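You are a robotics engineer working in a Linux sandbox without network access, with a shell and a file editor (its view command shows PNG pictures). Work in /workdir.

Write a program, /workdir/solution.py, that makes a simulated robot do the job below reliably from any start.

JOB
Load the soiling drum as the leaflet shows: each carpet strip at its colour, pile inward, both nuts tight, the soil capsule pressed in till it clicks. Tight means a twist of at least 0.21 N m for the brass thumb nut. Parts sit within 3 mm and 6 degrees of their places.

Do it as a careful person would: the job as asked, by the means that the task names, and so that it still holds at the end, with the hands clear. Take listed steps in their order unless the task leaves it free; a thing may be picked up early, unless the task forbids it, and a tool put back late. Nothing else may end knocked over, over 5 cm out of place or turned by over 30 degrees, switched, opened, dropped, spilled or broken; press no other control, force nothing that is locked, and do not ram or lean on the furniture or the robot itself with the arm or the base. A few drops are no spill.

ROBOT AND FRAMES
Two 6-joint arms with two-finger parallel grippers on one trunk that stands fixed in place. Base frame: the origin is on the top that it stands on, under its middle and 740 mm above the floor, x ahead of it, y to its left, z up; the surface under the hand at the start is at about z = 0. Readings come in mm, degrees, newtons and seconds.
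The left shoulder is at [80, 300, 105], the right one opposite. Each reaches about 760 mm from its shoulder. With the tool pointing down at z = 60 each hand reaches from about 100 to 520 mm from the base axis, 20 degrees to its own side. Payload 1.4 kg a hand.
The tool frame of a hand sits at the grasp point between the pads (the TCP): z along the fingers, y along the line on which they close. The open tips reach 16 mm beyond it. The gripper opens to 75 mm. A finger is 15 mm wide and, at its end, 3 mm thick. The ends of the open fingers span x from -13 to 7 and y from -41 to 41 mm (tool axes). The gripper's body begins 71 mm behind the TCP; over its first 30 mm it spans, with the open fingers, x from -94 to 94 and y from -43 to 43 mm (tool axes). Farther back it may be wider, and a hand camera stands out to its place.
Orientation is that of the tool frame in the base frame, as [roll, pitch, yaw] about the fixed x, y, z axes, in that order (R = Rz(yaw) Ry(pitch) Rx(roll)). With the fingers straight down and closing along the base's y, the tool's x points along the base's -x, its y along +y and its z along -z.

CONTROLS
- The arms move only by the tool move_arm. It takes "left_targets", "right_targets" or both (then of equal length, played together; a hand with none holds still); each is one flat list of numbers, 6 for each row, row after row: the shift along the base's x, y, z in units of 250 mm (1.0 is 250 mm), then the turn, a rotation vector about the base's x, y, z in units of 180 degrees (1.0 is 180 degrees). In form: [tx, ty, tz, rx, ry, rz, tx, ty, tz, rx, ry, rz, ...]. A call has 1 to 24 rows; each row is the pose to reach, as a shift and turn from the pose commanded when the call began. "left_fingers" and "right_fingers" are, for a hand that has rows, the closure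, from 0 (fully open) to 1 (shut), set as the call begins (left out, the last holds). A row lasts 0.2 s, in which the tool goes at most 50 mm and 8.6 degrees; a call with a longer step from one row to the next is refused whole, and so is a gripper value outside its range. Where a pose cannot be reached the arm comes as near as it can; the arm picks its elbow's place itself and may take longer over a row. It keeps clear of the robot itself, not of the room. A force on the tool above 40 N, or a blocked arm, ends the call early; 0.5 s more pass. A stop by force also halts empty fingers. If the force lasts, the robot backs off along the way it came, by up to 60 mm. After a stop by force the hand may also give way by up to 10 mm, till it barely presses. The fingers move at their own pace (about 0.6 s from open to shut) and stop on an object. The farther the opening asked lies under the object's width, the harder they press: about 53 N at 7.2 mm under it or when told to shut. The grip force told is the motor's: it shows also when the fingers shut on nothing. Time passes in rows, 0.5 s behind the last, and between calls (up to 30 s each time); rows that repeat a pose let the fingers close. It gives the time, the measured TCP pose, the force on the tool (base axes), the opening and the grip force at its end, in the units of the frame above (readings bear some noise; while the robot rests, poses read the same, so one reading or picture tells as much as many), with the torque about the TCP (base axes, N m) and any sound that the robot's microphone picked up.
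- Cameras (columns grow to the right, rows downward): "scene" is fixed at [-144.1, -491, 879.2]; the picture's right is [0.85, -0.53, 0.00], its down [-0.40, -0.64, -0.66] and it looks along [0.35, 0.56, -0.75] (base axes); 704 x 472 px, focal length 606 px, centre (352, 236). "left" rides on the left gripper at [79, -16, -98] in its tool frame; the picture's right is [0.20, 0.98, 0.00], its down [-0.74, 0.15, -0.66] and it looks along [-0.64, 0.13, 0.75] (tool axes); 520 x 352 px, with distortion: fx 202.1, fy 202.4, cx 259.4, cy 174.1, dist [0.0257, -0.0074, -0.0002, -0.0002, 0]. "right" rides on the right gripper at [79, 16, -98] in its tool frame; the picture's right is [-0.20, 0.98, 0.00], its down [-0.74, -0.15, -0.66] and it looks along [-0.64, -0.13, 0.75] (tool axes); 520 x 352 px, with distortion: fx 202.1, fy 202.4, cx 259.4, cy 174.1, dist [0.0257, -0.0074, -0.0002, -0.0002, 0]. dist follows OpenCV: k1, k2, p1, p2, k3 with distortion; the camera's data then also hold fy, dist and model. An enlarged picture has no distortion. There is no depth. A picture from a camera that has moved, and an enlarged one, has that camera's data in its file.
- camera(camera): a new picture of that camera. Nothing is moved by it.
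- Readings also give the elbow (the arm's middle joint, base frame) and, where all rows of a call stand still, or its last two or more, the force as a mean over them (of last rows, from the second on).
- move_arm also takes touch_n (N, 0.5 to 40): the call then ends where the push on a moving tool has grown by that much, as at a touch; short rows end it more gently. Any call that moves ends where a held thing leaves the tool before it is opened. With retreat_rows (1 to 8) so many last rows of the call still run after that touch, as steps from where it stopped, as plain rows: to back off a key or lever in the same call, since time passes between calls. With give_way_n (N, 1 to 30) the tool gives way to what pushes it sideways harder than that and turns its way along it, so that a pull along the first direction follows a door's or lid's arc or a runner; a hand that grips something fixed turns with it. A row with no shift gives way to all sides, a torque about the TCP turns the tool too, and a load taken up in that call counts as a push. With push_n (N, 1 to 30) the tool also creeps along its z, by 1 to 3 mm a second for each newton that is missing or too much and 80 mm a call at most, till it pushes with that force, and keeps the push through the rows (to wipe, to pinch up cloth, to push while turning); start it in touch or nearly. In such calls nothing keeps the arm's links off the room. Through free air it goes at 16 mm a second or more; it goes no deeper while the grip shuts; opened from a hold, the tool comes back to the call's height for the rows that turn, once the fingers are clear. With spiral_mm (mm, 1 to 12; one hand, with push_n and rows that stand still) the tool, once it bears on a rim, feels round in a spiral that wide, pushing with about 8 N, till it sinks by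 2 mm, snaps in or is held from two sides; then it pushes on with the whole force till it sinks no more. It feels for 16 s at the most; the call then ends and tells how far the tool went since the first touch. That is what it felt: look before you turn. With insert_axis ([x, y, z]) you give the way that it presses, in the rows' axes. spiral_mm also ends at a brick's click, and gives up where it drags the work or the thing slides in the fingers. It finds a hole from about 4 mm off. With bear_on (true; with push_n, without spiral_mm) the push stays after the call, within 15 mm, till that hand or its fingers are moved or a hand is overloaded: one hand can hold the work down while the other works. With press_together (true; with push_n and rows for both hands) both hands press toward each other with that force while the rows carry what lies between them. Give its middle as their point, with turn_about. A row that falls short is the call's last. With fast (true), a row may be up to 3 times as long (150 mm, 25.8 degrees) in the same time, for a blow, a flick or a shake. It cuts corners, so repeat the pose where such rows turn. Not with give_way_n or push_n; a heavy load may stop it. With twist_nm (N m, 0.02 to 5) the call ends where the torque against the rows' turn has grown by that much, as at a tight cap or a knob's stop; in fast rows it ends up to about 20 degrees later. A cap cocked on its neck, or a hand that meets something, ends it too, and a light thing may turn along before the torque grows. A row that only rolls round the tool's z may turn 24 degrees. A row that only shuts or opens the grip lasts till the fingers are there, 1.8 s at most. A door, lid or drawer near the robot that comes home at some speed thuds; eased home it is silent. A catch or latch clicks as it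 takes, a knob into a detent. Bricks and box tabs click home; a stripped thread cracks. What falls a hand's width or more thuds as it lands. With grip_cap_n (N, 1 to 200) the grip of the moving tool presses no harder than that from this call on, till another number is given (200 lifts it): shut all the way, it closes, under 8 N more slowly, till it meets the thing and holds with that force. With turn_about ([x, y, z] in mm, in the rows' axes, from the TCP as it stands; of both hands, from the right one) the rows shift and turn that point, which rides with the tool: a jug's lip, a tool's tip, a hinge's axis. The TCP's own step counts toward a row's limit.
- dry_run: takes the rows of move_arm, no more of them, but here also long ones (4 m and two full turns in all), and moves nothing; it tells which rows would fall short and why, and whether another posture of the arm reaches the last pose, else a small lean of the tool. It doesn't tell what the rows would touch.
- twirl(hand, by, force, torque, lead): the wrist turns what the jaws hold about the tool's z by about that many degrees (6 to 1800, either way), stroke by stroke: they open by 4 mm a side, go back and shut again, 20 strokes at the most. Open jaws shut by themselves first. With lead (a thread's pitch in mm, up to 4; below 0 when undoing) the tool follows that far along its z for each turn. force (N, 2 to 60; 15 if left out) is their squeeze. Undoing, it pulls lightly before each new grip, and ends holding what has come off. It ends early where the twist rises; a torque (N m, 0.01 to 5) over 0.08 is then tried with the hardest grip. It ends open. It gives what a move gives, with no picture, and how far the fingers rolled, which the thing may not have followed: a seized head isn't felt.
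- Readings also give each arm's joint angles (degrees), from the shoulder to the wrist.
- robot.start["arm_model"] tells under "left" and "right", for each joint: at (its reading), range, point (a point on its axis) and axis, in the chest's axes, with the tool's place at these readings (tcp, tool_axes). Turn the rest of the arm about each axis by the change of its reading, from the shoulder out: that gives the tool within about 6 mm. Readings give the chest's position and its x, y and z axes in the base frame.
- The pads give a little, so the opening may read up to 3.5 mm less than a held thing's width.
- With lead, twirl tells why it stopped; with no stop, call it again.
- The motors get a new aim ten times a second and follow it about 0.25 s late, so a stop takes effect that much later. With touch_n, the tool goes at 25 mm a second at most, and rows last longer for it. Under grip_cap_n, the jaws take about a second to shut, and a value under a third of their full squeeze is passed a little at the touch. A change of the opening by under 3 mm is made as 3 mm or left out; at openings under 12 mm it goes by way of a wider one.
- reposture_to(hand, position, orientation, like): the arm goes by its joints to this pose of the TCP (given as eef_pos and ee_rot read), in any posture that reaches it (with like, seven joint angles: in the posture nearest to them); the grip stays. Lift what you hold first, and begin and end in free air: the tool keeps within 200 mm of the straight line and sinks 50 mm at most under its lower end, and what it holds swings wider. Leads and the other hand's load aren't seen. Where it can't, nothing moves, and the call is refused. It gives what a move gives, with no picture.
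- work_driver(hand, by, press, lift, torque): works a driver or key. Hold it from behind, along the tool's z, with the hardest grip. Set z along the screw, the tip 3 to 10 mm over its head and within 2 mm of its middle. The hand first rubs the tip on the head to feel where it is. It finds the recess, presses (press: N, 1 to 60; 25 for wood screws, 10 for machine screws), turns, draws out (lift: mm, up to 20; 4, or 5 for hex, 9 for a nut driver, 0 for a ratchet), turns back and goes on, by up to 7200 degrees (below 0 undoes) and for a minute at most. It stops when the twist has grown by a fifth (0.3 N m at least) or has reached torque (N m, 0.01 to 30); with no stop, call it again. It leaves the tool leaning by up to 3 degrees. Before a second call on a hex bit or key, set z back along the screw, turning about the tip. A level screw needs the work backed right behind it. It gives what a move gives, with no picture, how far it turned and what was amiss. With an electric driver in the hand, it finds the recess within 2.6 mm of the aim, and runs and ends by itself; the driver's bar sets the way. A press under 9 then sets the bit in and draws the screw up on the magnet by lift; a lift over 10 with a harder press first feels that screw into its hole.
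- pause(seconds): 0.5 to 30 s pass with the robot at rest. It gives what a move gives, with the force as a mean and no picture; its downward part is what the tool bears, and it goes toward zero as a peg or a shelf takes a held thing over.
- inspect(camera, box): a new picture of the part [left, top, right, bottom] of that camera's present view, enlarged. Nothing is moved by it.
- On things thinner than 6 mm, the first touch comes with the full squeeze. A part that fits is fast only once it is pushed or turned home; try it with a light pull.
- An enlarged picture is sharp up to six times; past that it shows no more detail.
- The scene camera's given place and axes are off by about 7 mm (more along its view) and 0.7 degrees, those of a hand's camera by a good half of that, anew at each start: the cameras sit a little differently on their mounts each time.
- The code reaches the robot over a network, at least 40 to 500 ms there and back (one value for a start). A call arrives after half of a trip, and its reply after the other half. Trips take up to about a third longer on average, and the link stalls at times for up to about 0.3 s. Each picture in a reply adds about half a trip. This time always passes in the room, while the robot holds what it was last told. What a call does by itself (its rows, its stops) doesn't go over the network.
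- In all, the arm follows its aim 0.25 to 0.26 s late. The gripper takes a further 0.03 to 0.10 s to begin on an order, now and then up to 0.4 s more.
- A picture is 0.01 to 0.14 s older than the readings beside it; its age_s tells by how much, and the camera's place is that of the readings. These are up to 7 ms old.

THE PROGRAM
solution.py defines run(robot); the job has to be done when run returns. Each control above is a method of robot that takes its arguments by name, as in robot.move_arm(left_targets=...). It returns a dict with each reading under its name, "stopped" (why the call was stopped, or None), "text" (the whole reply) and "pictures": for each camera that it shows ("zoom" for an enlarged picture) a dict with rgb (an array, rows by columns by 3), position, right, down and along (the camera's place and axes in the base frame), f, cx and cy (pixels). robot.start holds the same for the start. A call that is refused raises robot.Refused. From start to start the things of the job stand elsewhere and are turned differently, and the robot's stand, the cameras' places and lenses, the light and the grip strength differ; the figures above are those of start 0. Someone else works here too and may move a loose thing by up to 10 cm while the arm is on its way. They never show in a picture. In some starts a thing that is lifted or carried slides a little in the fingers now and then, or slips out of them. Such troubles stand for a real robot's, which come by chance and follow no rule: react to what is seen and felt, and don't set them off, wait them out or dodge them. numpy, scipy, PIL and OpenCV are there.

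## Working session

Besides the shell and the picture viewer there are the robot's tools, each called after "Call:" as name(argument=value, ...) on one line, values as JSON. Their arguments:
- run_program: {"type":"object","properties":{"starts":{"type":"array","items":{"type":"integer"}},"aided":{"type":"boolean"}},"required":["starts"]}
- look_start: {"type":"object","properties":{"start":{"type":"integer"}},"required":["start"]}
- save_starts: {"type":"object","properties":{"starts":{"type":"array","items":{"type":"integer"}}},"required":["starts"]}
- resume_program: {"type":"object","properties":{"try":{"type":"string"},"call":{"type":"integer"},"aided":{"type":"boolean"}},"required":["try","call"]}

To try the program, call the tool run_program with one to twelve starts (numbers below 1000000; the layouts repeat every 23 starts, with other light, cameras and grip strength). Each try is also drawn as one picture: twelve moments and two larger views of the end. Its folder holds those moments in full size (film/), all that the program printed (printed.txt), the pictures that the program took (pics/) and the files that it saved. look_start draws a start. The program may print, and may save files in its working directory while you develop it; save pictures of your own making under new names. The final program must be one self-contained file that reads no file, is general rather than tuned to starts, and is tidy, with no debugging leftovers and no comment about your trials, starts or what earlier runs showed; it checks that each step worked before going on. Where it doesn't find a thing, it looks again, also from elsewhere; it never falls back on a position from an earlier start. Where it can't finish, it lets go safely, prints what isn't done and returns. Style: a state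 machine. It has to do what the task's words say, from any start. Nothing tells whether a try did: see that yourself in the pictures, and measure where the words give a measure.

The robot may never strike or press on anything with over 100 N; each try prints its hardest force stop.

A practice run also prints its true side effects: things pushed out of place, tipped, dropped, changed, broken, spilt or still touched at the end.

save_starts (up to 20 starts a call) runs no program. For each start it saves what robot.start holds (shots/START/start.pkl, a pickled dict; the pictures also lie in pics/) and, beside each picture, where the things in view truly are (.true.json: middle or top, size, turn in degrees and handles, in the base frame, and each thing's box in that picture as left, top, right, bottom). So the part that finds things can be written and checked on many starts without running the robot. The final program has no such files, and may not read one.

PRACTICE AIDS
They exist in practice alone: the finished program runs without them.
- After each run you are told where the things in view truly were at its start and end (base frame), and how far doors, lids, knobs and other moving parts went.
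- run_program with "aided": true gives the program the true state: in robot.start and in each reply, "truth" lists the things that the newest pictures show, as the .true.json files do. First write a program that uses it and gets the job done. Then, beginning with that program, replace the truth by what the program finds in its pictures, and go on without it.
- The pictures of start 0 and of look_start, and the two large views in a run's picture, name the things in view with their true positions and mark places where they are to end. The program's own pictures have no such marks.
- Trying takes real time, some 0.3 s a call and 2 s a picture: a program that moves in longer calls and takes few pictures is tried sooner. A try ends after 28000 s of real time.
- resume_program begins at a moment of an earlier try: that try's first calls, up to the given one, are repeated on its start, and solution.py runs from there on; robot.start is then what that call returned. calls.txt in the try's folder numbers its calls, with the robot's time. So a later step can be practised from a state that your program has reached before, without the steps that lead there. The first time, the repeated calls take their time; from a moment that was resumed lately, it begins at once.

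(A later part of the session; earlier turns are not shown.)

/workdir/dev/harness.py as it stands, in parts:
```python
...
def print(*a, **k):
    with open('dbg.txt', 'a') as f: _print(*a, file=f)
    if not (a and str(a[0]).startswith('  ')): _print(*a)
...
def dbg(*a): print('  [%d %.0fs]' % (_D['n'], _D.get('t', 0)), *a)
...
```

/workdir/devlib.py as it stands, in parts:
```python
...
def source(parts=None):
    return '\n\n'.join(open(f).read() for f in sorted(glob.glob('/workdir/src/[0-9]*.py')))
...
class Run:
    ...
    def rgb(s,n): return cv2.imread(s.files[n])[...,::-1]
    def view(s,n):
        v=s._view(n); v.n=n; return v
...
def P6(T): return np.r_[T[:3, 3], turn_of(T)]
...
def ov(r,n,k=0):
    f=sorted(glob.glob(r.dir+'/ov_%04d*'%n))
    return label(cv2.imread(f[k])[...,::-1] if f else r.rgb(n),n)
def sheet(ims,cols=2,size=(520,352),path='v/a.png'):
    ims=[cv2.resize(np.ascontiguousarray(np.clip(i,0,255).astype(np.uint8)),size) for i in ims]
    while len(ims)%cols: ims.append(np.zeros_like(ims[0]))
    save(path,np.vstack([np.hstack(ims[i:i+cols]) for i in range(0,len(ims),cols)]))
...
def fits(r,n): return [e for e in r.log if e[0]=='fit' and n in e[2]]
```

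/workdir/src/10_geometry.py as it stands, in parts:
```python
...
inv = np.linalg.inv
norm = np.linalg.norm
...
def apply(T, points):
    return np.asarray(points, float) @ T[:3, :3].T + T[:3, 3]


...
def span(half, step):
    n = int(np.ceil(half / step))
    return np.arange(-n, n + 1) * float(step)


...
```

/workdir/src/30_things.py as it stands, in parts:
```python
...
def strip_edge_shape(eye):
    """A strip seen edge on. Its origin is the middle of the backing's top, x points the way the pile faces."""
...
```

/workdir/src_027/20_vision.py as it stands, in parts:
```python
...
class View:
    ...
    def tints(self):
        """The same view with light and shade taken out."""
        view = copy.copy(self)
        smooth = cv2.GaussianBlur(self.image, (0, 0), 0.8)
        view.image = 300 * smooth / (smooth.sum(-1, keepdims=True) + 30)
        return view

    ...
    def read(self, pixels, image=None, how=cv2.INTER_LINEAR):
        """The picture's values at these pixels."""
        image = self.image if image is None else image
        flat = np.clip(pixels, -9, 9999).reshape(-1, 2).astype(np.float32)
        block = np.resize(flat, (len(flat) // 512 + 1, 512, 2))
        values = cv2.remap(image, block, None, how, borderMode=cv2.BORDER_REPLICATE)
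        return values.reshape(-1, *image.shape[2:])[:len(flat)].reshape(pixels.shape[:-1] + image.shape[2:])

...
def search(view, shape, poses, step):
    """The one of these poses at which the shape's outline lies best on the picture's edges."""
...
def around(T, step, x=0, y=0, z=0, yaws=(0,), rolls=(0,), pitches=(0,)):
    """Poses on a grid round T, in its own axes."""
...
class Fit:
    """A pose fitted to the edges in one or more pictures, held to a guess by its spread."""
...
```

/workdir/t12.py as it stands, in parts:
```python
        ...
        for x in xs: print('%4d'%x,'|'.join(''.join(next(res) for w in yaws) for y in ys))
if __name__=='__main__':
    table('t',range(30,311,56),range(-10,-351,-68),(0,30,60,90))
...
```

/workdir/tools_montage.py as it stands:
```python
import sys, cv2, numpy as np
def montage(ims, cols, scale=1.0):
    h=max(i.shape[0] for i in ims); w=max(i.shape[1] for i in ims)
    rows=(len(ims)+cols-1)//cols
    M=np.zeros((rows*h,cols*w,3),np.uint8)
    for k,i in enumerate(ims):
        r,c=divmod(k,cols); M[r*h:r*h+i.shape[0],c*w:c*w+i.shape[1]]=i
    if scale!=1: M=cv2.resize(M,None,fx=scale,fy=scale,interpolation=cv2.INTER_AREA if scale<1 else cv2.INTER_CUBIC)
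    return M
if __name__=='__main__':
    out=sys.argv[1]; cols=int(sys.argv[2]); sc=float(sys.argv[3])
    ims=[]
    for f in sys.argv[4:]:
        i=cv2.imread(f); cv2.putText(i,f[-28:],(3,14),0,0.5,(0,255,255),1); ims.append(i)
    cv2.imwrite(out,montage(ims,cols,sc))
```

View /workdir/v/a.png

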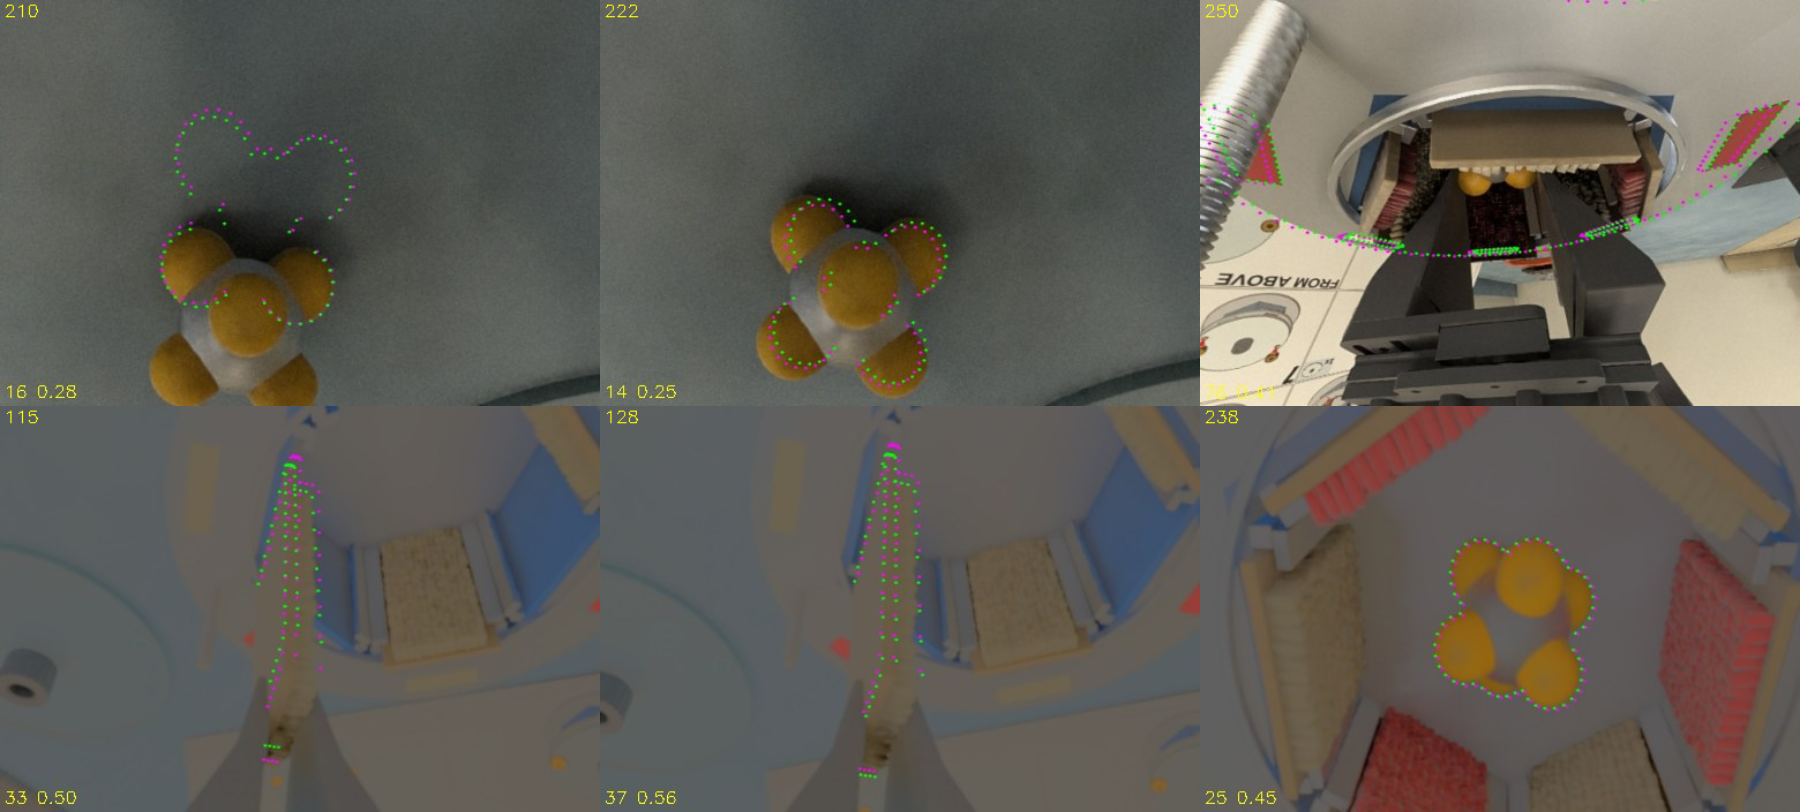

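```bash
cd /workdir && cat src/10_geometry.py src/20_vision.py
```

```text
import contextlib
import copy
import re

import cv2
import numpy as np
from scipy.optimize import least_squares
from scipy.spatial.transform import Rotation

# Lengths are in mm, angles in degrees, poses are 4 x 4 matrices.
# The world frame is the base frame, pinned to the drum once that has been found.

inv = np.linalg.inv
norm = np.linalg.norm
UP = np.array([0.0, 0.0, 1.0])


class Trouble(Exception):
    """A step did not work as planned."""


# ---------------------------------------------------------------- geometry

def pose(shift=(0, 0, 0), turn=(0, 0, 0)):
    """The pose with this origin and this rotation vector."""
    T = np.eye(4)
    T[:3, :3] = cv2.Rodrigues(np.radians(np.asarray(turn, float)))[0]
    T[:3, 3] = shift
    return T


def rx(angle):
    return pose(turn=(angle, 0, 0))


def ry(angle):
    return pose(turn=(0, angle, 0))


def rz(angle):
    return pose(turn=(0, 0, angle))


def at(x=0.0, y=0.0, z=0.0):
    return pose((x, y, z))


def turn_of(R):
    return Rotation.from_matrix(R[:3, :3]).as_rotvec(degrees=True)


def gap(A, B):
    """Shift and turn, in world axes, that take pose A to pose B."""
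    return np.r_[B[:3, 3] - A[:3, 3], turn_of(B[:3, :3] @ A[:3, :3].T)]


def nudged(T, step):
    """T shifted, and turned about its own origin, in world axes."""
    out = pose(turn=step[3:]) @ T
    out[:3, 3] = T[:3, 3] + step[:3]
    return out


def apply(T, points):
    return np.asarray(points, float) @ T[:3, :3].T + T[:3, 3]


def unit(v):
    v = np.asarray(v, float)
    return v / (norm(v, axis=-1, keepdims=True) + 1e-12)


def wrap(angle, period=360.0):
    return (angle + period / 2) % period - period / 2


def bearing(v):
    return np.degrees(np.arctan2(v[1], v[0]))


def heading(angle):
    return np.array([np.cos(np.radians(angle)), np.sin(np.radians(angle)), 0.0])


def tilt_of(T):
    return np.degrees(np.arccos(np.clip(abs(T[2, 2]), 0, 1)))


def upright(T):
    """T with its z axis set straight up."""
    return pose(T[:3, 3]) @ rz(bearing(T[:3, 0]))


def grid(*axes):
    return np.stack(np.meshgrid(*axes, indexing="ij"), -1).reshape(-1, len(axes))


def span(half, step):
    n = int(np.ceil(half / step))
    return np.arange(-n, n + 1) * float(step)


FINGERS_DOWN = ry(180)
# ---------------------------------------------------------------- pictures and outlines
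# An outline is an array of edge samples in a thing's own frame. Each row holds a point, the
# edge's direction, a direction to its inner side, and the colour that grows toward that side.

ANY = (0, 0, 0)
RED = (1, -1, 0)
YELLOW = (0.5, 0.5, -1)
WARM = (1, 0, -1)
TAN = (0.15, 0, -0.85)
GREEN = (-1, 1, 0)
BLUE = (-1, 0, 1)
DARK = (-0.33, -0.33, -0.33)
PALE = (0.33, 0.33, 0.33)


def samples(points, along, inward, colour):
    return np.hstack(np.broadcast_arrays(*[np.atleast_2d(np.asarray(a, float))
                                           for a in (points, along, inward, colour)]))


def placed(T, outline):
    R = T[:3, :3].T
    return samples(apply(T, outline[:, :3]), outline[:, 3:6] @ R, outline[:, 6:9] @ R, outline[:, 9:])


def line(a, b, inward, colour, count):
    a, b = np.array(a, float), np.array(b, float)
    return samples(np.linspace(a, b, count), unit(b - a), inward, colour)


def spokes(count):
    return np.array([heading(a) for a in (np.arange(count) + 0.5) * 360 / count])


def circle(radius, z, colour, count, hollow=False):
    out = spokes(count)
    return samples(out * radius + UP * z, np.cross(UP, out), out if hollow else -out, colour)


def cylinder(eye, radius, bottom, top, colour, count, hollow=False, sides=0):
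    """The silhouette of an upright cylinder, or of a bore, from an eye above it."""
    out = spokes(count)
    facing = (out @ eye > radius) != hollow
    rim = circle(radius, top, colour, count, hollow)
    rim[facing, 2] = bottom
    parts = [rim]
    if sides and norm(eye[:2]) > 2 * radius:
        for way in (-1, 1):
            n = heading(bearing(eye) + way * np.degrees(np.arccos(radius / norm(eye[:2]))))
            parts.append(line(n * radius + UP * (bottom + 2), n * radius + UP * (top - 2), -n, colour, sides))
    return np.vstack(parts)


def ball(eye, middle, radius, colour, count):
    ray = unit(eye - middle)
    a = unit(np.cross(ray, (0.1, 1, 0)))
    out = spokes(count)[:, :2] @ np.array([a, np.cross(ray, a)])
    sine = radius / norm(eye - middle)
    return samples(middle + radius * (out * np.sqrt(1 - sine ** 2) + ray * sine), np.cross(ray, out), -out, colour)


class View:
    """A picture with the pose of its camera."""

    def __init__(self, picture, T=None):
        self.image = picture["rgb"].astype(np.float32)
        self.size = np.array(self.image.shape[1::-1])
        self.f = np.array([picture["f"], picture.get("fy", picture["f"])])
        self.centre = np.array([picture["cx"], picture["cy"]]) - 0.5
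        self.dist = np.array(picture.get("dist", np.zeros(5)), float)
        if T is None:
            axes = np.array([picture["right"], picture["down"], picture["along"]]).T
            T = pose(picture["position"], turn_of(axes))
        self.T = T

    @property
    def eye(self):
        return self.T[:3, 3]

    def tints(self):
        """The same view with light and shade taken out."""
        view = copy.copy(self)
        smooth = cv2.GaussianBlur(self.image, (0, 0), 0.8)
        view.image = 300 * smooth / (smooth.sum(-1, keepdims=True) + 30)
        return view

    def project(self, points):
        local = (np.asarray(points, float) - self.eye) @ self.T[:3, :3]
        xy = local[..., :2] / np.maximum(local[..., 2:], 1.0)
        r2 = np.minimum((xy ** 2).sum(-1, keepdims=True), 3.5)
        return xy * (1 + self.dist[0] * r2 + self.dist[1] * r2 ** 2) * self.f + self.centre

    def rays(self, pixels):
        xy = (np.atleast_2d(pixels) - self.centre) / self.f
        r2 = (xy ** 2).sum(-1, keepdims=True)
        xy = xy / (1 + self.dist[0] * r2 + self.dist[1] * r2 ** 2)
        return np.c_[xy, np.ones(len(xy))] @ self.T[:3, :3].T

    def on_level(self, pixels, z):
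        """Where the rays through these pixels meet the height z."""
        rays = self.rays(pixels)
        return self.eye + rays * ((z - self.eye[2]) / np.minimum(rays[:, 2], -1e-3))[:, None]

    def scale(self, point):
        """Pixels to the millimetre at this point."""
        return self.f[0] / max((np.asarray(point) - self.eye) @ self.T[:3, 2], 1.0)

    def inside(self, pixels, margin=3):
        return ((pixels >= margin) & (pixels <= self.size - 1 - margin)).all(-1)

    def read(self, pixels, image=None, how=cv2.INTER_LINEAR):
        """The picture's values at these pixels."""
        image = self.image if image is None else image
        flat = np.clip(pixels, -9, 9999).reshape(-1, 2).astype(np.float32)
        block = np.resize(flat, (len(flat) // 512 + 1, 512, 2))
        values = cv2.remap(image, block, None, how, borderMode=cv2.BORDER_REPLICATE)
        return values.reshape(-1, *image.shape[2:])[:len(flat)].reshape(pixels.shape[:-1] + image.shape[2:])

    def normals(self, outline):
        """Pixels and inward picture normals of an outline in world axes."""
        pixels = self.project(outline[:, :3])
        along = unit(self.project(outline[:, :3] + 0.1 * outline[:, 3:6]) - pixels)
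        normal = along[:, ::-1] * (1, -1)
        inward = self.project(outline[:, :3] + 0.1 * outline[:, 6:9]) - pixels
        return pixels, normal * np.where((normal * inward).sum(1) < 0, -1, 1)[:, None]

    def edges(self, outline, reach, contrast):
        """The best edge within reach pixels of each sample: seen, found, its pixel, its normal."""
        pixels, normal = self.normals(outline)
        steps = span(reach + 1.5, 0.5)
        across = pixels[:, None] + normal[:, None] * steps[None, :, None]
        along = (normal[:, ::-1] * (1, -1))[:, None]
        profile = np.mean([self.read(across + along * k, how=cv2.INTER_CUBIC) for k in (-1.5, -0.5, 0.5, 1.5)], 0)
        rise = strength(profile[:, 4:] - profile[:, :-4], outline[:, None, 9:])
        steps = steps[2:-2]
        peak = (rise[:, 1:-1] >= rise[:, :-2]) & (rise[:, 1:-1] >= rise[:, 2:]) & (rise[:, 1:-1] > contrast)
        merit = np.where(peak, np.sqrt(np.abs(rise[:, 1:-1])) / (1 + (steps[1:-1] / reach) ** 2), 0)
        best = merit.argmax(1) + 1
        before, top, after = (rise[np.arange(len(best)), best + k] for k in (-1, 0, 1))
        offset = steps[best] + 0.25 * (before - after) / np.minimum(before - 2 * top + after, -1e-6)
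        seen = self.inside(pixels)
        return seen, seen & peak.any(1), pixels + normal * offset[:, None], normal


def strength(change, colour):
    return np.where(colour.any(-1), (change * colour).sum(-1), norm(change, axis=-1) * 0.6)


def search(view, shape, poses, step):
    """The one of these poses at which the shape's outline lies best on the picture's edges."""
    poses = np.array(poses)
    middle = poses[len(poses) // 2]
    outline = shape(apply(inv(middle), view.eye))
    blur = max(0.8, 0.5 * step * view.scale(middle[:3, 3]))
    smooth = cv2.GaussianBlur(view.image, (0, 0), blur)
    slope_x = cv2.Sobel(smooth, cv2.CV_32F, 1, 0, scale=blur * 2.5 / 8)
    slope_y = cv2.Sobel(smooth, cv2.CV_32F, 0, 1, scale=blur * 2.5 / 8)
    scores = []
    for batch in np.array_split(poses, len(poses) // 500 + 1):
        def pixels_of(points):
            return view.project(points @ batch[:, :3, :3].transpose(0, 2, 1) + batch[:, None, :3, 3])
        pixels = pixels_of(outline[:, :3])
        normal = unit(pixels_of(outline[:, :3] + outline[:, 3:6]) - pixels)[..., ::-1] * (1, -1)
        inward = pixels_of(outline[:, :3] + 0.1 * outline[:, 6:9]) - pixels
        normal *= np.sign((normal * inward).sum(-1, keepdims=True))
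        change = view.read(pixels, slope_x) * normal[..., :1] + view.read(pixels, slope_y) * normal[..., 1:]
        scores.append((np.tanh(strength(change, outline[:, 9:]) / 30) * view.inside(pixels)).mean(1))
    return poses[np.concatenate(scores).argmax()]


def around(T, step, x=0, y=0, z=0, yaws=(0,), rolls=(0,), pitches=(0,)):
    """Poses on a grid round T, in its own axes."""
    steps = grid(span(x, step), span(y, step), span(z, step), rolls, pitches, yaws)
    poses = np.tile(np.eye(4), (len(steps), 1, 1))
    poses[:, :3, :3] = Rotation.from_euler("xyz", steps[:, 3:], degrees=True).as_matrix()
    poses[:, :3, 3] = steps[:, :3]
    return T @ poses


class Fit:
    """A pose fitted to the edges in one or more pictures, held to a guess by its spread."""

    def __init__(self, sights, guess, spread, reaches=(2.0, 1.0, 0.5), start=None, contrast=8):
        self.T = guess if start is None else start
        firmness = 1 / np.array(spread, float) ** 2
        for reach in reaches:
            matches = [self._match(view, shape, reach, contrast) for view, shape in sights]
            for _ in range(4):
                rows, errors, widths = (np.concatenate(a) for a in zip(*[self._errors(*m[1:]) for m in matches]))
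                weights = 1 / (1 + (errors / widths) ** 2) ** 2
                off = inv(guess) @ self.T
                self.information = (rows.T * weights) @ rows + np.diag(firmness)
                pull = (rows.T * weights) @ errors + firmness * np.r_[off[:3, 3], turn_of(off)]
                step = -np.linalg.solve(self.information, pull)
                self.T = self.T @ pose(step[:3], step[3:])
        self.hits = int((np.abs(errors) < 1.5 * widths).sum())
        self.share = self.hits / max(sum(m[0] for m in matches), 1)

    def _match(self, view, shape, reach, contrast):
        outline = shape(apply(inv(self.T), view.eye))
        reach = max(1.5, reach * view.scale(apply(self.T, outline[:, :3].mean(0))))
        seen, found, pixels, normals = view.edges(placed(self.T, outline), reach, contrast)
        return seen.sum(), view, outline[found, :3], pixels[found], normals[found], 0.2 + reach / 4

    def _errors(self, view, points, pixels, normals, width):
        def error(shift):
            return ((view.project(apply(self.T, points + shift)) - pixels) * normals).sum(1)
        errors = error(0)
        slope = np.stack([(error(0.01 * axis) - errors) / 0.01 for axis in np.eye(3)], 1)
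        return np.c_[slope, np.radians(np.cross(points, slope))], errors, np.full(len(errors), width)

    def doubt(self, point=(0, 0, 0)):
        """How far this point of the thing would be off if the edges were off by a pixel."""
        lever = np.c_[np.eye(3), np.radians(np.cross(np.eye(3), point)).T]
        return float(np.sqrt(np.trace(lever @ inv(self.information) @ lever.T)))
```

```bash
cd /workdir && python3 - <<'E'
import glob,re,numpy as np
np.set_printoptions(precision=1,suppress=True,linewidth=170)
tot=0
for d in sorted(glob.glob('runs/0[23]*')):
    try: L=open(d+'/dbg.txt').read().splitlines()
    except: continue
    cur=''
    for l in L:
        m=re.search(r'== (\w+) (.*)',l)
        if m: cur=m[2]; tot+= m[1]=='pick'
        m=re.search(r'\[(\d+) \d+s\] held (?:left |right )?\[([^\]]*)\](.*)',l)
        if m:
            v=np.array(m[2].split(),float)
            if len(v)==6 and (np.linalg.norm(v[:3])>4.2 or np.linalg.norm(v[3:])>4.5): print(d[5:],m[1],cur,v,m[3][:40])
print(tot)
E
```

```text
025_start11 60 cream strip 1 [-0.1  1.   4.3 -0.3  0.5 -0. ]  [ -0.89   0.47 -81.69] 0.66 9.6
025_start7 290 seal ring [ 2.9  2.9  1.9  1.  -0.1  0. ]  0.66 0.46962325961543444 9.7
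025_start7 353 lid [ 1.7 -4.5 -1.2 -2.4  1.8 -0. ]  0.24 [0.61 0.5 ] 35.3
025_start7 360 lid [-5.4 -4.1  2.1 -1.9  2.4 -0. ]  0.3 [0.62 0.47] 35.3
025_start7 366 lid [-1.3 -3.   0.6 -2.3  0.4  7.7]  0.38 [0.56 0.64] 35.3
025_start7 369 lid [-4.2 -3.1  1.1 -2.3  1.8  0. ]  0.26 [0.54 0.45] 35.3
026_start100 57 cream strip 1 [ 0.   1.8  5.2 -1.6  0.2  0. ]  [ -0.32  -0.54 -80.77] 0.73 9.6
026_start100 84 cream strip 2 [0.2 0.9 4.4 0.5 0.8 0. ]  [ -0.91   1.67 -81.61] 0.7 9.6
026_start100 258 seal ring [ 4.9 -0.6  1.1  0.4 -0.5 -0. ]  0.74 0.4393068944924551 9.9
026_start102 56 cream strip 1 [-0.   0.4  8.2 -0.4 -0.2 -0. ]  [  0.29  -0.17 -77.76] 0.68 9.5
026_start102 82 cream strip 2 [ 0.2  1.9  7.4  0.6 -0.3  0.1]  [  0.67   2.75 -78.61] 0.73 9.6
026_start102 109 cream strip 3 [ 0.6 -0.8  6.7 -0.8  0.3 -0.3]  [  0.07  -2.05 -79.3 ] 0.52 9.6
026_start102 135 red strip 1 [-0.3  0.6  7.  -0.7 -0.9 -0.1]  [  1.05  -0.47 -79.01] 0.7 9.6
026_start102 162 red strip 2 [-0.2 -1.4  5.  -0.7 -0.1  0.1]  [ -0.14  -2.47 -81.01] 0.41 9.5
026_start102 189 red strip 3 [-0.4 -2.2  6.8 -0.5 -0.3  0.1]  [  0.08  -2.92 -79.21] 0.38 9.6
026_start102 313 lid [-3.2  2.9 -0.7  0.1 -0.6  0.4]  0.63 [0.35 0.31] 35.0
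026_start103 164 red strip 2 [-0.2  0.3 -5.  -0.6  0.3  0.1]  [ -0.69  -0.59 -90.98] 0.32 9.4
026_start104 266 seal ring [ 5.4 -1.9  2.7  0.3 -0.2 -0. ]  0.77 0.3966798046271411 9.7
027_start101 282 seal ring [ 6.8 -1.1  2.   0.3 -0.6 -0. ]  0.74 0.4653080402223068 9.4
027_start104 266 seal ring [ 4.4 -1.2  2.6  0.9 -0.6  0. ]  0.74 0.43239397626338866 10.1
027_start104 310 lid [-3.   3.1 -0.  -0.  -0.4  0.3]  0.7 [0.34 0.29] 35.3
027_start105 58 cream strip 1 [0.1 0.9 4.6 0.3 0.6 0. ]  [ -0.82   1.27 -81.39] 0.7 9.6
027_start106 313 lid [-2.   3.9  0.3  0.  -0.3  0.1]  0.64 [0.36 0.3 ] 35.1
027_start108 60 cream strip 1 [-0.1  0.9  4.3 -0.4 -0.2  0. ]  [  0.24   0.29 -81.67] 0.59 9.5
027_start109 256 seal ring [ 4.3 -2.7  0.9  0.2 -0.3  0. ]  0.72 0.37734062120775175 9.9
027_start110 357 seal ring [ 5.1 -2.2 -1.   0.4 -0.2 -0. ]  0.75 0.37906985780247426 9.6
027_start111 269 seal ring [ 3.  -2.7  2.7  0.9 -0.8  0. ]  0.74 0.4177479912497311 9.9
027_start113 58 cream strip 1 [-0.   0.8  5.1 -0.7  0.4 -0. ]  [ -0.62  -0.27 -80.86] 0.71 9.8
027_start113 159 red strip 2 [-0.3 -1.4  4.9 -1.1  0.4  0. ]  [ -0.87  -3.08 -81.05] 0.53 9.8
035_start115 252 seal ring [-1.  -1.1 -6.2 -2.8 -1.7  0. ]  0.78 0.45643275516422654 8.2
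035_start116 264 seal ring [ 5.5 -2.7 -0.8 -0.5 -0.2  0. ]  0.73 0.4801077016410354 8.6
035_start118 281 seal ring [ 6.  -1.9  0.1 -0.3 -0.3  0. ]  0.62 0.4898970972112605 8.4
035_start118 329 lid [-3.6  3.5 -0.3  0.5 -0.4  0.5]  0.64 [0.38 0.33] 35.3
035_start120 60 cream strip 1 [-0.1  1.4  4.8 -0.6  0.4 -0. ]  [ -0.68   0.54 -81.21] 0.68 9.6
035_start121 257 seal ring [-3.2  0.8 -3.4 -0.5  0.7  0. ]  0.77 0.43670259917971593 8.2
035_start122 142 red strip 1 [-0.2  1.6  5.3 -0.7  0.1 -0. ]  [ -0.29   0.55 -80.73] 0.77 9.4
035_start123 115 cream strip 3 [ 0.1  1.1 -6.3 -5.6  0.3 -0.2]  [ -0.37  -7.22 -91.86] 0.5 9.7
035_start123 211 red strip 3 [-0.1  2.1  1.6 10.1  0.8  0. ]  [ -1.41  17.26 -83.01] 0.31 9.5
035_start124 166 red strip 2 [ 0.8 -0.5  0.7 -6.5 -2.2 -0.2]  [  4.1  -10.28 -84.65] 0.3 9.7
035_start124 270 seal ring [ 4.8 -2.3  0.5 -0.1 -0.1 -0. ]  0.66 0.4691312004239966 9.0
035_start124 310 lid [-3.8  1.9 -1.4 -0.  -0.2 -0.1]  0.64 [0.37 0.31] 35.3
403
```

```bash
cd /workdir && rm -f v/a.png; python3 - <<'E'
from devlib import *
r=Run('035_start124'); q=Run('035_start123'); p=Run('035_start115')
sheet([q.rgb(115),q.rgb(128),q.rgb(211),r.rgb(166),ov(q,211),ov(r,166),ov(p,252),ov(p,246,-1) if glob.glob(p.dir+'/ov_0246*') else ov(p,252)],4,(480,325))
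E
sed -n '/== find seal/,/== find lid/p' runs/035_start115/dbg.txt | cut -c1-150; for s in runs/035_*; do sed -n '/== pick seal/,/== find lid/p' $s/dbg.txt | grep "fit seal\|take\|held" | tail -4 | head -3 | tr -s ' ' | cut -d']' -f2- | tr '\n' ' ' | cut -c1-260; echo; done
```

```text
  [231 332s] == find seal ring
  [237 337s] fit seal ring [370.39 551.9    0.66   0.4   -0.27  -0.  ] [-1.01 -1.    0.66] 113 0.94
   [238] every row is in reach: 
  [238 337s] grasp left False [350.64 480.32  22.66] -15.424347527792998 0.0
  [238 337s] == pick seal ring
  [242 344s] fit seal ring [370.09 552.32   0.93   0.28   0.17  -0.  ] [-0.29  0.42  0.93] 99 0.82
  [244 345s] fit seal ring [370.39 551.47   1.36   0.41  -0.01  -0.  ] [ 0.29 -0.84  1.36] 86 0.76
  [247 349s] take seal ring 8.4 [ 0.65  0.8   0.35  0.13 -0.49  0.07]
  [248 350s] == place seal ring
  [251 356s] drum left [ 0.85  1.31  0.21  0.1  -0.15 -0.  ] 174 0.75 0.2
  [252 356s] held [-1.02 -1.1  -6.15 -2.8  -1.74  0.  ] 0.78 0.45643275516422654 8.2
  [256 360s] drum left [-0.22 -0.32  0.11 -0.04  0.02 -0.01] 152 0.66 0.18
  [257 360s] held [ 0.03 -0.04  0.08 -0.04 -0.02  0.  ] 0.76 0.48084761971550294 8.2
  [258 362s] aim [  0.09   0.27  86.97   0.25  -0.1  -76.03]
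  [260 368s] lag [  0.4   -0.22  78.73   0.16  -0.32 -76.04] [0.5 0.1 3.4]
  [262 371s] == check seal ring
  [266 377s] drum left [-2.24 -0.   -0.46  0.04  0.35 -0.31] 136 0.87 0.27
  [266 377s] check [ 0.7   0.05 -0.06 -0.21 -0.33 -0.  ] 0.6083333333333333
  [266 377s] == secure seal ring
  [266 377s] == find lid
 fit seal ring [370.39 551.47 1.36 0.41 -0.01 -0. ] [ 0.29 -0.84 1.36] 86 0.76  take seal ring 8.4 [ 0.65 0.8 0.35 0.13 -0.49 0.07]  held [-1.02 -1.1 -6.15 -2.8 -1.74 0. ] 0.78 0.45643275516422654 8.2 

 fit seal ring [400.59 519.07 3.33 0.35 -0.33 -0. ] [-0.25 0. 3.33] 90 0.75  take seal ring 8.6 [-0.05 0.99 -0.02 0.32 0.11 0.05]  held [ 5.52 -2.72 -0.75 -0.48 -0.25 0. ] 0.73 0.4801077016410354 8.6 

 fit seal ring [277.4 554.27 3.18 0.43 -0.17 -0. ] [-0.15 0.49 3.18] 85 0.71  take seal ring 8.7 [ 0.24 -0.23 -1.8 0.12 -0.05 -0.02]  held [-0.43 -0.74 0.84 -0.31 0.07 0. ] 0.72 0.42866037305941695 8.7 

 fit seal ring [389.21 566.67 6.29 0.78 -0.16 -0. ] [-0.56 0.32 6.29] 83 0.74  take seal ring 8.4 [-0.67 -0.32 -0.62 0.33 -0.02 0.17]  held [ 6.05 -1.85 0.05 -0.31 -0.35 0. ] 0.62 0.4898970972112605 8.4 


 fit seal ring [323.1 544.64 3.35 0.53 -0.23 -0. ] [-0.05 -0.28 3.36] 83 0.73  take seal ring 9.2 [-0.35 -0.04 -1.61 -0.11 -0.04 -0.19]  held [-0.19 -0.96 -1.06 -1.27 -2.61 -0. ] 0.69 0.5209017896350754 8.4 

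 fit seal ring [511.87 501.76 4.02 0.6 -0.24 -0. ] [-0.03 -0.24 4.03] 89 0.74  take seal ring 8.2 [ 2.51 0.61 2.52 0.05 -0.35 -0.04]  held [-3.25 0.83 -3.44 -0.52 0.67 0. ] 0.77 0.43670259917971593 8.2 

 fit seal ring [372.7 532.88 2.9 0.36 -0.18 -0. ] [ 0.1 -0.25 2.9 ] 87 0.72  take seal ring 8.2 [ 0.86 0.66 0.37 0.37 -0.18 -0.08]  held [ 0.71 -1.16 -1.52 -0.6 0.2 -0. ] 0.71 0.5068409477143946 8.2 

 fit seal ring [276.19 559.3 2.18 0.24 -0.27 -0. ] [ 0.7 -0.87 2.18] 88 0.73  take seal ring 9.9 [-0.14 -0.37 -1.91 0.14 -0.1 -0.09]  held [ 2.94 -0.34 1.58 -0.16 -0.04 -0. ] 0.68 0.5330631347940649 9.9 

 fit seal ring [385.11 502.99 4.15 0.48 -0.48 -0. ] [ 0.15 -0.23 4.15] 82 0.71  take seal ring 9.0 [-0.35 0.38 -0.51 0.01 0.1 -0.28]  held [ 4.81 -2.29 0.47 -0.14 -0.11 -0. ] 0.66 0.4691312004239966 9.0 

 fit seal ring [420.15 530.2 4.66 0.64 -0.43 -0. ] [-0.23 0.01 4.66] 89 0.74  take seal ring 8.2 [-0.1 0.32 -0.1 0.26 0.19 0.19]  held [ 0.58 -1.11 -0.81 -0.61 -0.24 -0. ] 0.75 0.4467794254898415 8.2 

 fit seal ring [368.42 515.26 0.76 0.23 -0.22 -0. ] [-0.2 -0.37 0.76] 91 0.76  take seal ring 8.2 [ 0.75 0.69 -0.71 0.11 -0.15 -0.07]  held [ 2.89 -1.8 -0.02 -0.29 0.19 0. ] 0.72 0.5539153858669719 8.2 
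```

View /workdir/v/a.png

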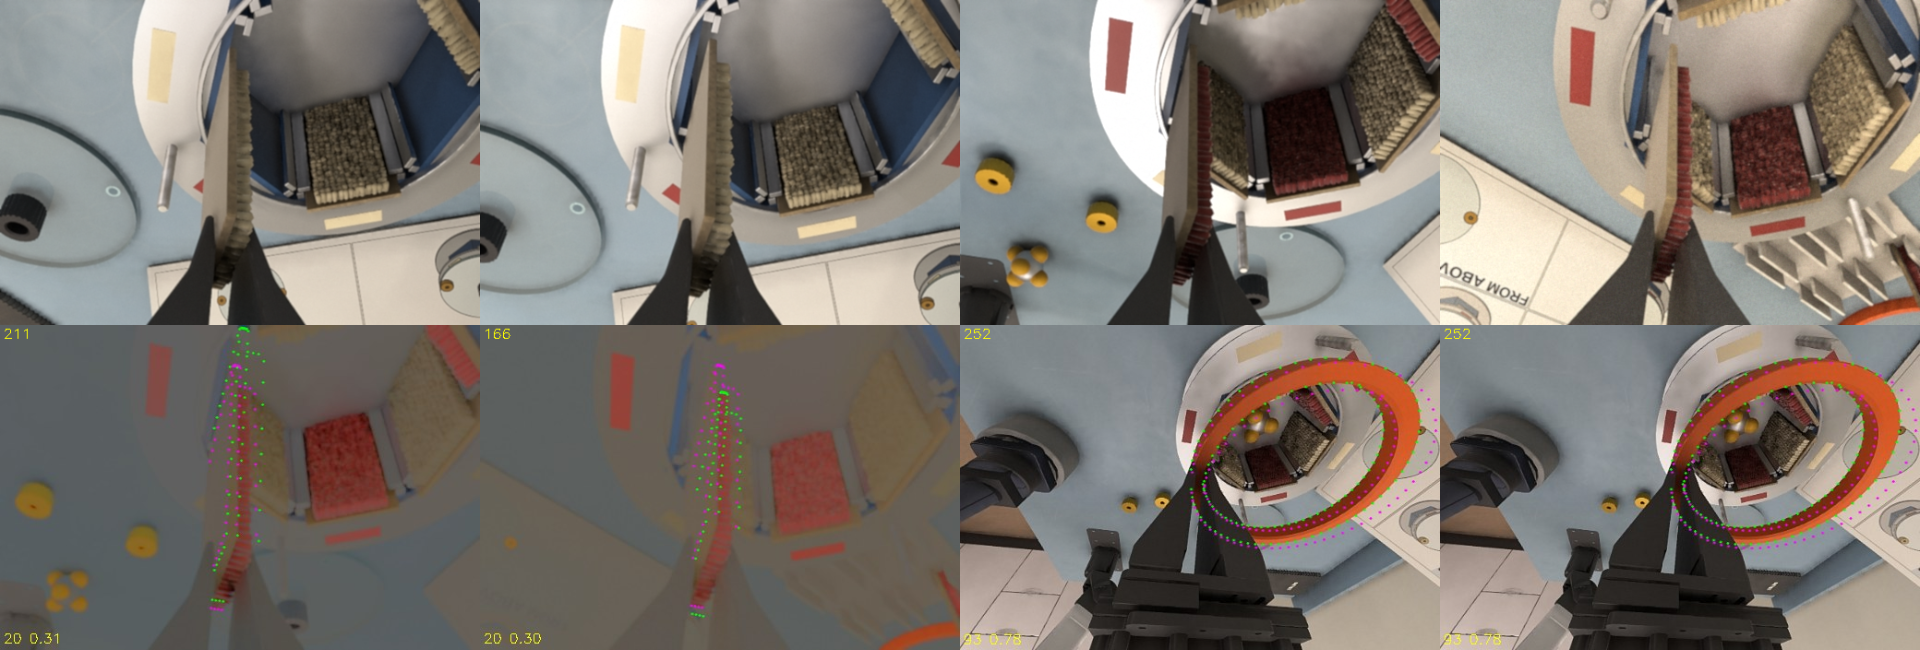

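```bash
cd /workdir && cat > v/sm.py <<'E'
from devlib import *
import re,devlib
from multiprocessing import Pool
data=[]
for d in sorted(glob.glob('runs/035_*')+glob.glob('runs/027_*')):
    r=Run(d[5:]); cur=''
    for l in open(d+'/dbg.txt'):
        m=re.search(r'== (\w+) (.*)',l)
        if m: cur=m[2]
        m=re.search(r'\[(\d+) \d+s\] held',l)
        if m and 'strip' in cur:
            n=int(m[1]); data.append((r.view(n),fits(r,n)[0][3],d[5:],n))
print(len(data))
def plain(eye):
    o=strip_edge_shape(eye).copy(); o[:,9:]=0; return o
def search2(sights,poses,step):
    return poses[sum(scores(v,s,poses,step) for v,s in sights).argmax()]
src=source(); i=src.index('def search('); j=src.index('def around(')
exec(src[i:j].replace('def search(','def scores(').replace('return poses[np.concatenate(scores).argmax()]','return np.concatenate(scores)'))
def one(a):
    k,mode=a
    v,g,d,n=data[k]; t=v.tints()
    poses=around(g,1.5,0,6,9,rolls=span(12,1),pitches=span(2,1))
    S={'t':[(t,strip_edge_shape)],'b':[(t,strip_edge_shape),(v,plain)],'w':[(t,strip_edge_shape),(v,strip_edge_shape)],'p':[(v,plain)]}[mode]
    st=search2(S,poses,1.0)
    f=Fit(S,g,(0.5,2,3,4,1.5,.5),(2,1,.5),st,4)
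    return np.r_[apply(inv(g)@f.T,(0,0,-86))+(0,0,86),P6(inv(g)@f.T)[3],f.share]
if __name__=='__main__':
  R={}
  for mode in 'tbwp':
    with Pool(8) as p: o=np.array(p.map(one,[(k,mode) for k in range(len(data))]))
    R[mode]=o
    print(mode,np.median(o,0),np.std(o,0))
    for k in range(len(o)):
        if abs(o[k,1])>4.5 or abs(o[k,3])>3 or abs(o[k,0])>3 or o[k,2]<-4: print('    ',data[k][2:],o[k])
E
nproc; timeout 550 python3 -c "exec(open('v/sm.py').read())"
```

```text
2Traceback (most recent call last):
  File "<string>", line 1, in <module>
    exec(open('v/sm.py').read())
    ~~~~^^^^^^^^^^^^^^^^^^^^^^^^
  File "<string>", line 12, in <module>
  File "/workdir/devlib.py", line 25, in view
    v=s._view(n); v.n=n; return v
  File "/workdir/devlib.py", line 27, in _view
    e=s.meta[n]; return View(dict(e[3],rgb=s.rgb(n)),e[2])
      ~~~~~~^^^
KeyError: 200
```

```bash
cd /workdir && sed -i "s/if m and 'strip' in cur:/if m and 'strip' in cur and int(m[1]) in r.meta:/; s/Pool(8)/Pool(2)/" v/sm.py && timeout 570 python3 -c "exec(open('v/sm.py').read())"
```

```text
142
t [-1.2  -0.7   1.81 -0.67  0.64] [0.71 2.2  1.71 1.28 0.14]
     ('035_start123', 115) [-0.37 -7.22 -5.86 -5.58  0.5 ]
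     ('035_start123', 211) [-1.41 17.26  2.99 10.12  0.31]
     ('035_start124', 166) [  4.1  -10.28   1.35  -6.53   0.3 ]
b [-1.18 -0.35  2.25 -0.37  0.73] [0.72 5.53 2.37 3.29 0.12]
     ('027_start101', 191) [-1.49 15.84  8.59  9.47  0.42]
     ('027_start104', 196) [-1.14 15.67  6.7   9.02  0.44]
     ('027_start106', 197) [-2.43 17.47  7.74 10.17  0.39]
     ('027_start108', 192) [-1.02 13.89  5.56  8.07  0.48]
     ('027_start109', 186) [-1.57 15.94  7.6   9.59  0.48]
     ('027_start110', 109) [-1.35 14.81  6.69  9.33  0.53]
     ('027_start110', 188) [-0.79 14.33  4.54  8.54  0.51]
     ('027_start112', 192) [-1.15 16.33  7.35  9.39  0.45]
     ('027_start113', 186) [-1.49 17.64  9.48  9.93  0.46]
     ('035_start115', 186) [-1.23 15.05  5.99  9.08  0.48]
     ('035_start116', 194) [-2.48 14.42  2.36  8.77  0.42]
     ('035_start118', 189) [-1.66 18.83 10.62 11.13  0.42]
     ('035_start120', 188) [-2.03 17.13  8.73 10.34  0.47]
     ('035_start121', 188) [-0.9  15.97  7.75  9.94  0.46]
     ('035_start122', 192) [-2.82 17.46  8.62 10.32  0.39]
     ('035_start123', 211) [-1.55 19.37  7.57 12.04  0.3 ]
     ('035_start124', 166) [ 3.8  -8.11  4.8  -4.77  0.45]
w [-1.2  -0.57  2.03 -0.57  0.62] [0.54 1.33 1.67 0.62 0.14]
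     ('027_start111', 163) [-2.05 -3.41 -4.74 -2.64  0.46]
     ('027_start113', 108) [-0.41 -5.52 -2.73 -3.43  0.45]
p [-1.22 -0.14  2.39 -0.49  0.79] [1.24 7.82 3.02 4.87 0.12]
     ('027_start101', 60) [ -2.7  -16.83   9.8   -9.86   0.46]
     ('027_start101', 191) [-1.41 11.05  6.55  6.52  0.64]
     ('027_start104', 141) [  1.39 -11.49  -0.38  -7.67   0.71]
     ('027_start104', 196) [-2.71 11.76 -2.94  6.41  0.64]
     ('027_start105', 191) [-1.69 13.76 -2.02  7.92  0.73]
     ('027_start106', 115) [  0.49 -10.78   0.12  -7.18   0.7 ]
     ('027_start106', 197) [-2.4  17.59  7.75 10.69  0.65]
     ('027_start107', 191) [-1.34 14.85  7.31  9.31  0.5 ]
     ('027_start108', 114) [-1.46  9.2   4.59  6.14  0.65]
     ('027_start108', 140) [  0.96 -11.27   0.29  -7.46   0.64]
     ('027_start108', 192) [-1.22 13.94  5.62  8.26  0.58]
     ('027_start109', 57) [  1.02 -12.09  -0.45  -7.97   0.66]
     ('027_start109', 109) [-1.19 16.17  8.41 10.07  0.56]
     ('027_start109', 159) [-1.33 15.38  9.8   9.31  0.65]
     ('027_start109', 186) [-1.59 15.94  7.66  9.55  0.74]
     ('027_start110', 59) [  0.11 -10.55  -3.14  -6.71   0.62]
     ('027_start110', 109) [-1.39  9.49  4.67  6.04  0.61]
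     ('027_start110', 161) [-1.4  15.78  6.67  9.74  0.64]
     ('027_start110', 188) [-2.74 14.84  5.21  8.41  0.56]
     ('027_start111', 61) [-3.05  1.07 -0.42 -0.6   0.84]
     ('027_start111', 112) [-0.56 -8.47 -2.17 -5.75  0.62]
     ('027_start111', 189) [-3.15 13.21  4.77  7.55  0.62]
     ('027_start112', 59) [  1.08 -12.18   1.49  -8.26   0.64]
     ('027_start112', 164) [-2.32 10.3   2.63  6.35  0.7 ]
     ('027_start112', 192) [-2.86 12.16  5.89  6.93  0.61]
     ('027_start113', 58) [  2.87 -13.59   3.72  -8.84   0.75]
     ('027_start113', 108) [ 0.31 -9.44  2.03 -5.6   0.74]
     ('027_start113', 186) [-1.44 12.53  7.31  7.05  0.73]
     ('027_start114', 108) [-3.63  7.54 -1.27  4.57  0.65]
     ('027_start114', 187) [-3.41 10.55 -2.38  6.12  0.61]
     ('035_start115', 57) [  1.24 -11.32  -0.08  -8.2    0.75]
     ('035_start115', 108) [-1.38 12.41  6.33  7.77  0.58]
     ('035_start115', 186) [-2.9  10.46  4.7   5.46  0.62]
     ('035_start116', 62) [  2.64 -13.16   0.06  -8.26   0.62]
     ('035_start116', 194) [-2.46 14.45  2.41  8.84  0.59]
     ('035_start117', 59) [  2.11 -12.81   0.93  -8.82   0.8 ]
     ('035_start117', 108) [  0.65 -12.05   0.17  -7.7    0.73]
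     ('035_start117', 185) [-1.2  11.18 -5.96  6.    0.55]
     ('035_start118', 62) [  1.25 -12.76   9.21  -7.98   0.64]
     ('035_start118', 189) [-1.54 13.28  8.09  7.99  0.68]
     ('035_start120', 60) [  2.24 -13.93   3.2   -9.53   0.64]
     ('035_start120', 112) [-1.33 12.58  7.53  7.83  0.59]
     ('035_start120', 188) [-1.39  9.44 -6.32  5.03  0.58]
     ('035_start121', 59) [  1.78 -14.2    1.94  -9.29   0.68]
     ('035_start121', 114) [-2.77 13.11  3.49  7.93  0.68]
     ('035_start121', 188) [-2.94 17.63  8.82 10.57  0.59]
     ('035_start122', 192) [-2.74 12.84  6.73  7.43  0.55]
     ('035_start123', 115) [  0.95 -10.54   0.06  -6.99   0.62]
     ('035_start123', 211) [-3.05 11.86  0.96  7.34  0.5 ]
     ('035_start124', 114) [-1.7  -7.35 -1.43 -4.7   0.61]
     ('035_start124', 141) [-0.23  9.69 -1.63  6.49  0.52]
     ('035_start124', 203) [-3.52 11.39  3.11  6.54  0.53]
     ('035_start130', 58) [  1.8  -13.93   9.19  -9.12   0.57]
     ('035_start130', 196) [-1.41 16.13  6.59  9.83  0.62]
     ('035_start133', 58) [ 2.37 -9.57 -6.79 -6.29  0.7 ]
     ('035_start133', 110) [ 0.26 -5.25  1.33 -3.7   0.62]
```

```bash
cd /workdir && python3 - <<'E'
s=open('v/sm.py').read()
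s=s.replace("    S={","    m=copy.copy(t); m.image=t.image*0.7+v.image*0.5\n    q=copy.copy(t); q.image=t.image*0.4+v.image*0.8\n    S={'m':[(m,strip_edge_shape)],'q':[(q,strip_edge_shape)],'v':[(v,strip_edge_shape)],").replace("in 'tbwp'","in 'mqv'")
open('v/sm.py','w').write(s)
E
timeout 570 python3 -c "exec(open('v/sm.py').read())" | head -40
```

```text
142
m [-1.2  -0.68  1.92 -0.62  0.66] [0.54 1.28 1.61 0.58 0.15]
q [-1.18 -0.63  1.99 -0.59  0.66] [0.54 1.32 1.71 0.65 0.15]
     ('027_start108', 114) [-1.24 -5.45 -4.88 -4.1   0.45]
     ('027_start111', 163) [-2.04 -3.4  -4.75 -2.47  0.5 ]
v [-1.12 -0.47  2.02 -0.5   0.64] [0.53 1.52 1.79 0.81 0.14]
     ('027_start111', 163) [-1.92 -3.73 -5.11 -3.18  0.55]
     ('027_start113', 159) [-0.31 -8.43 -3.24 -5.27  0.61]
```

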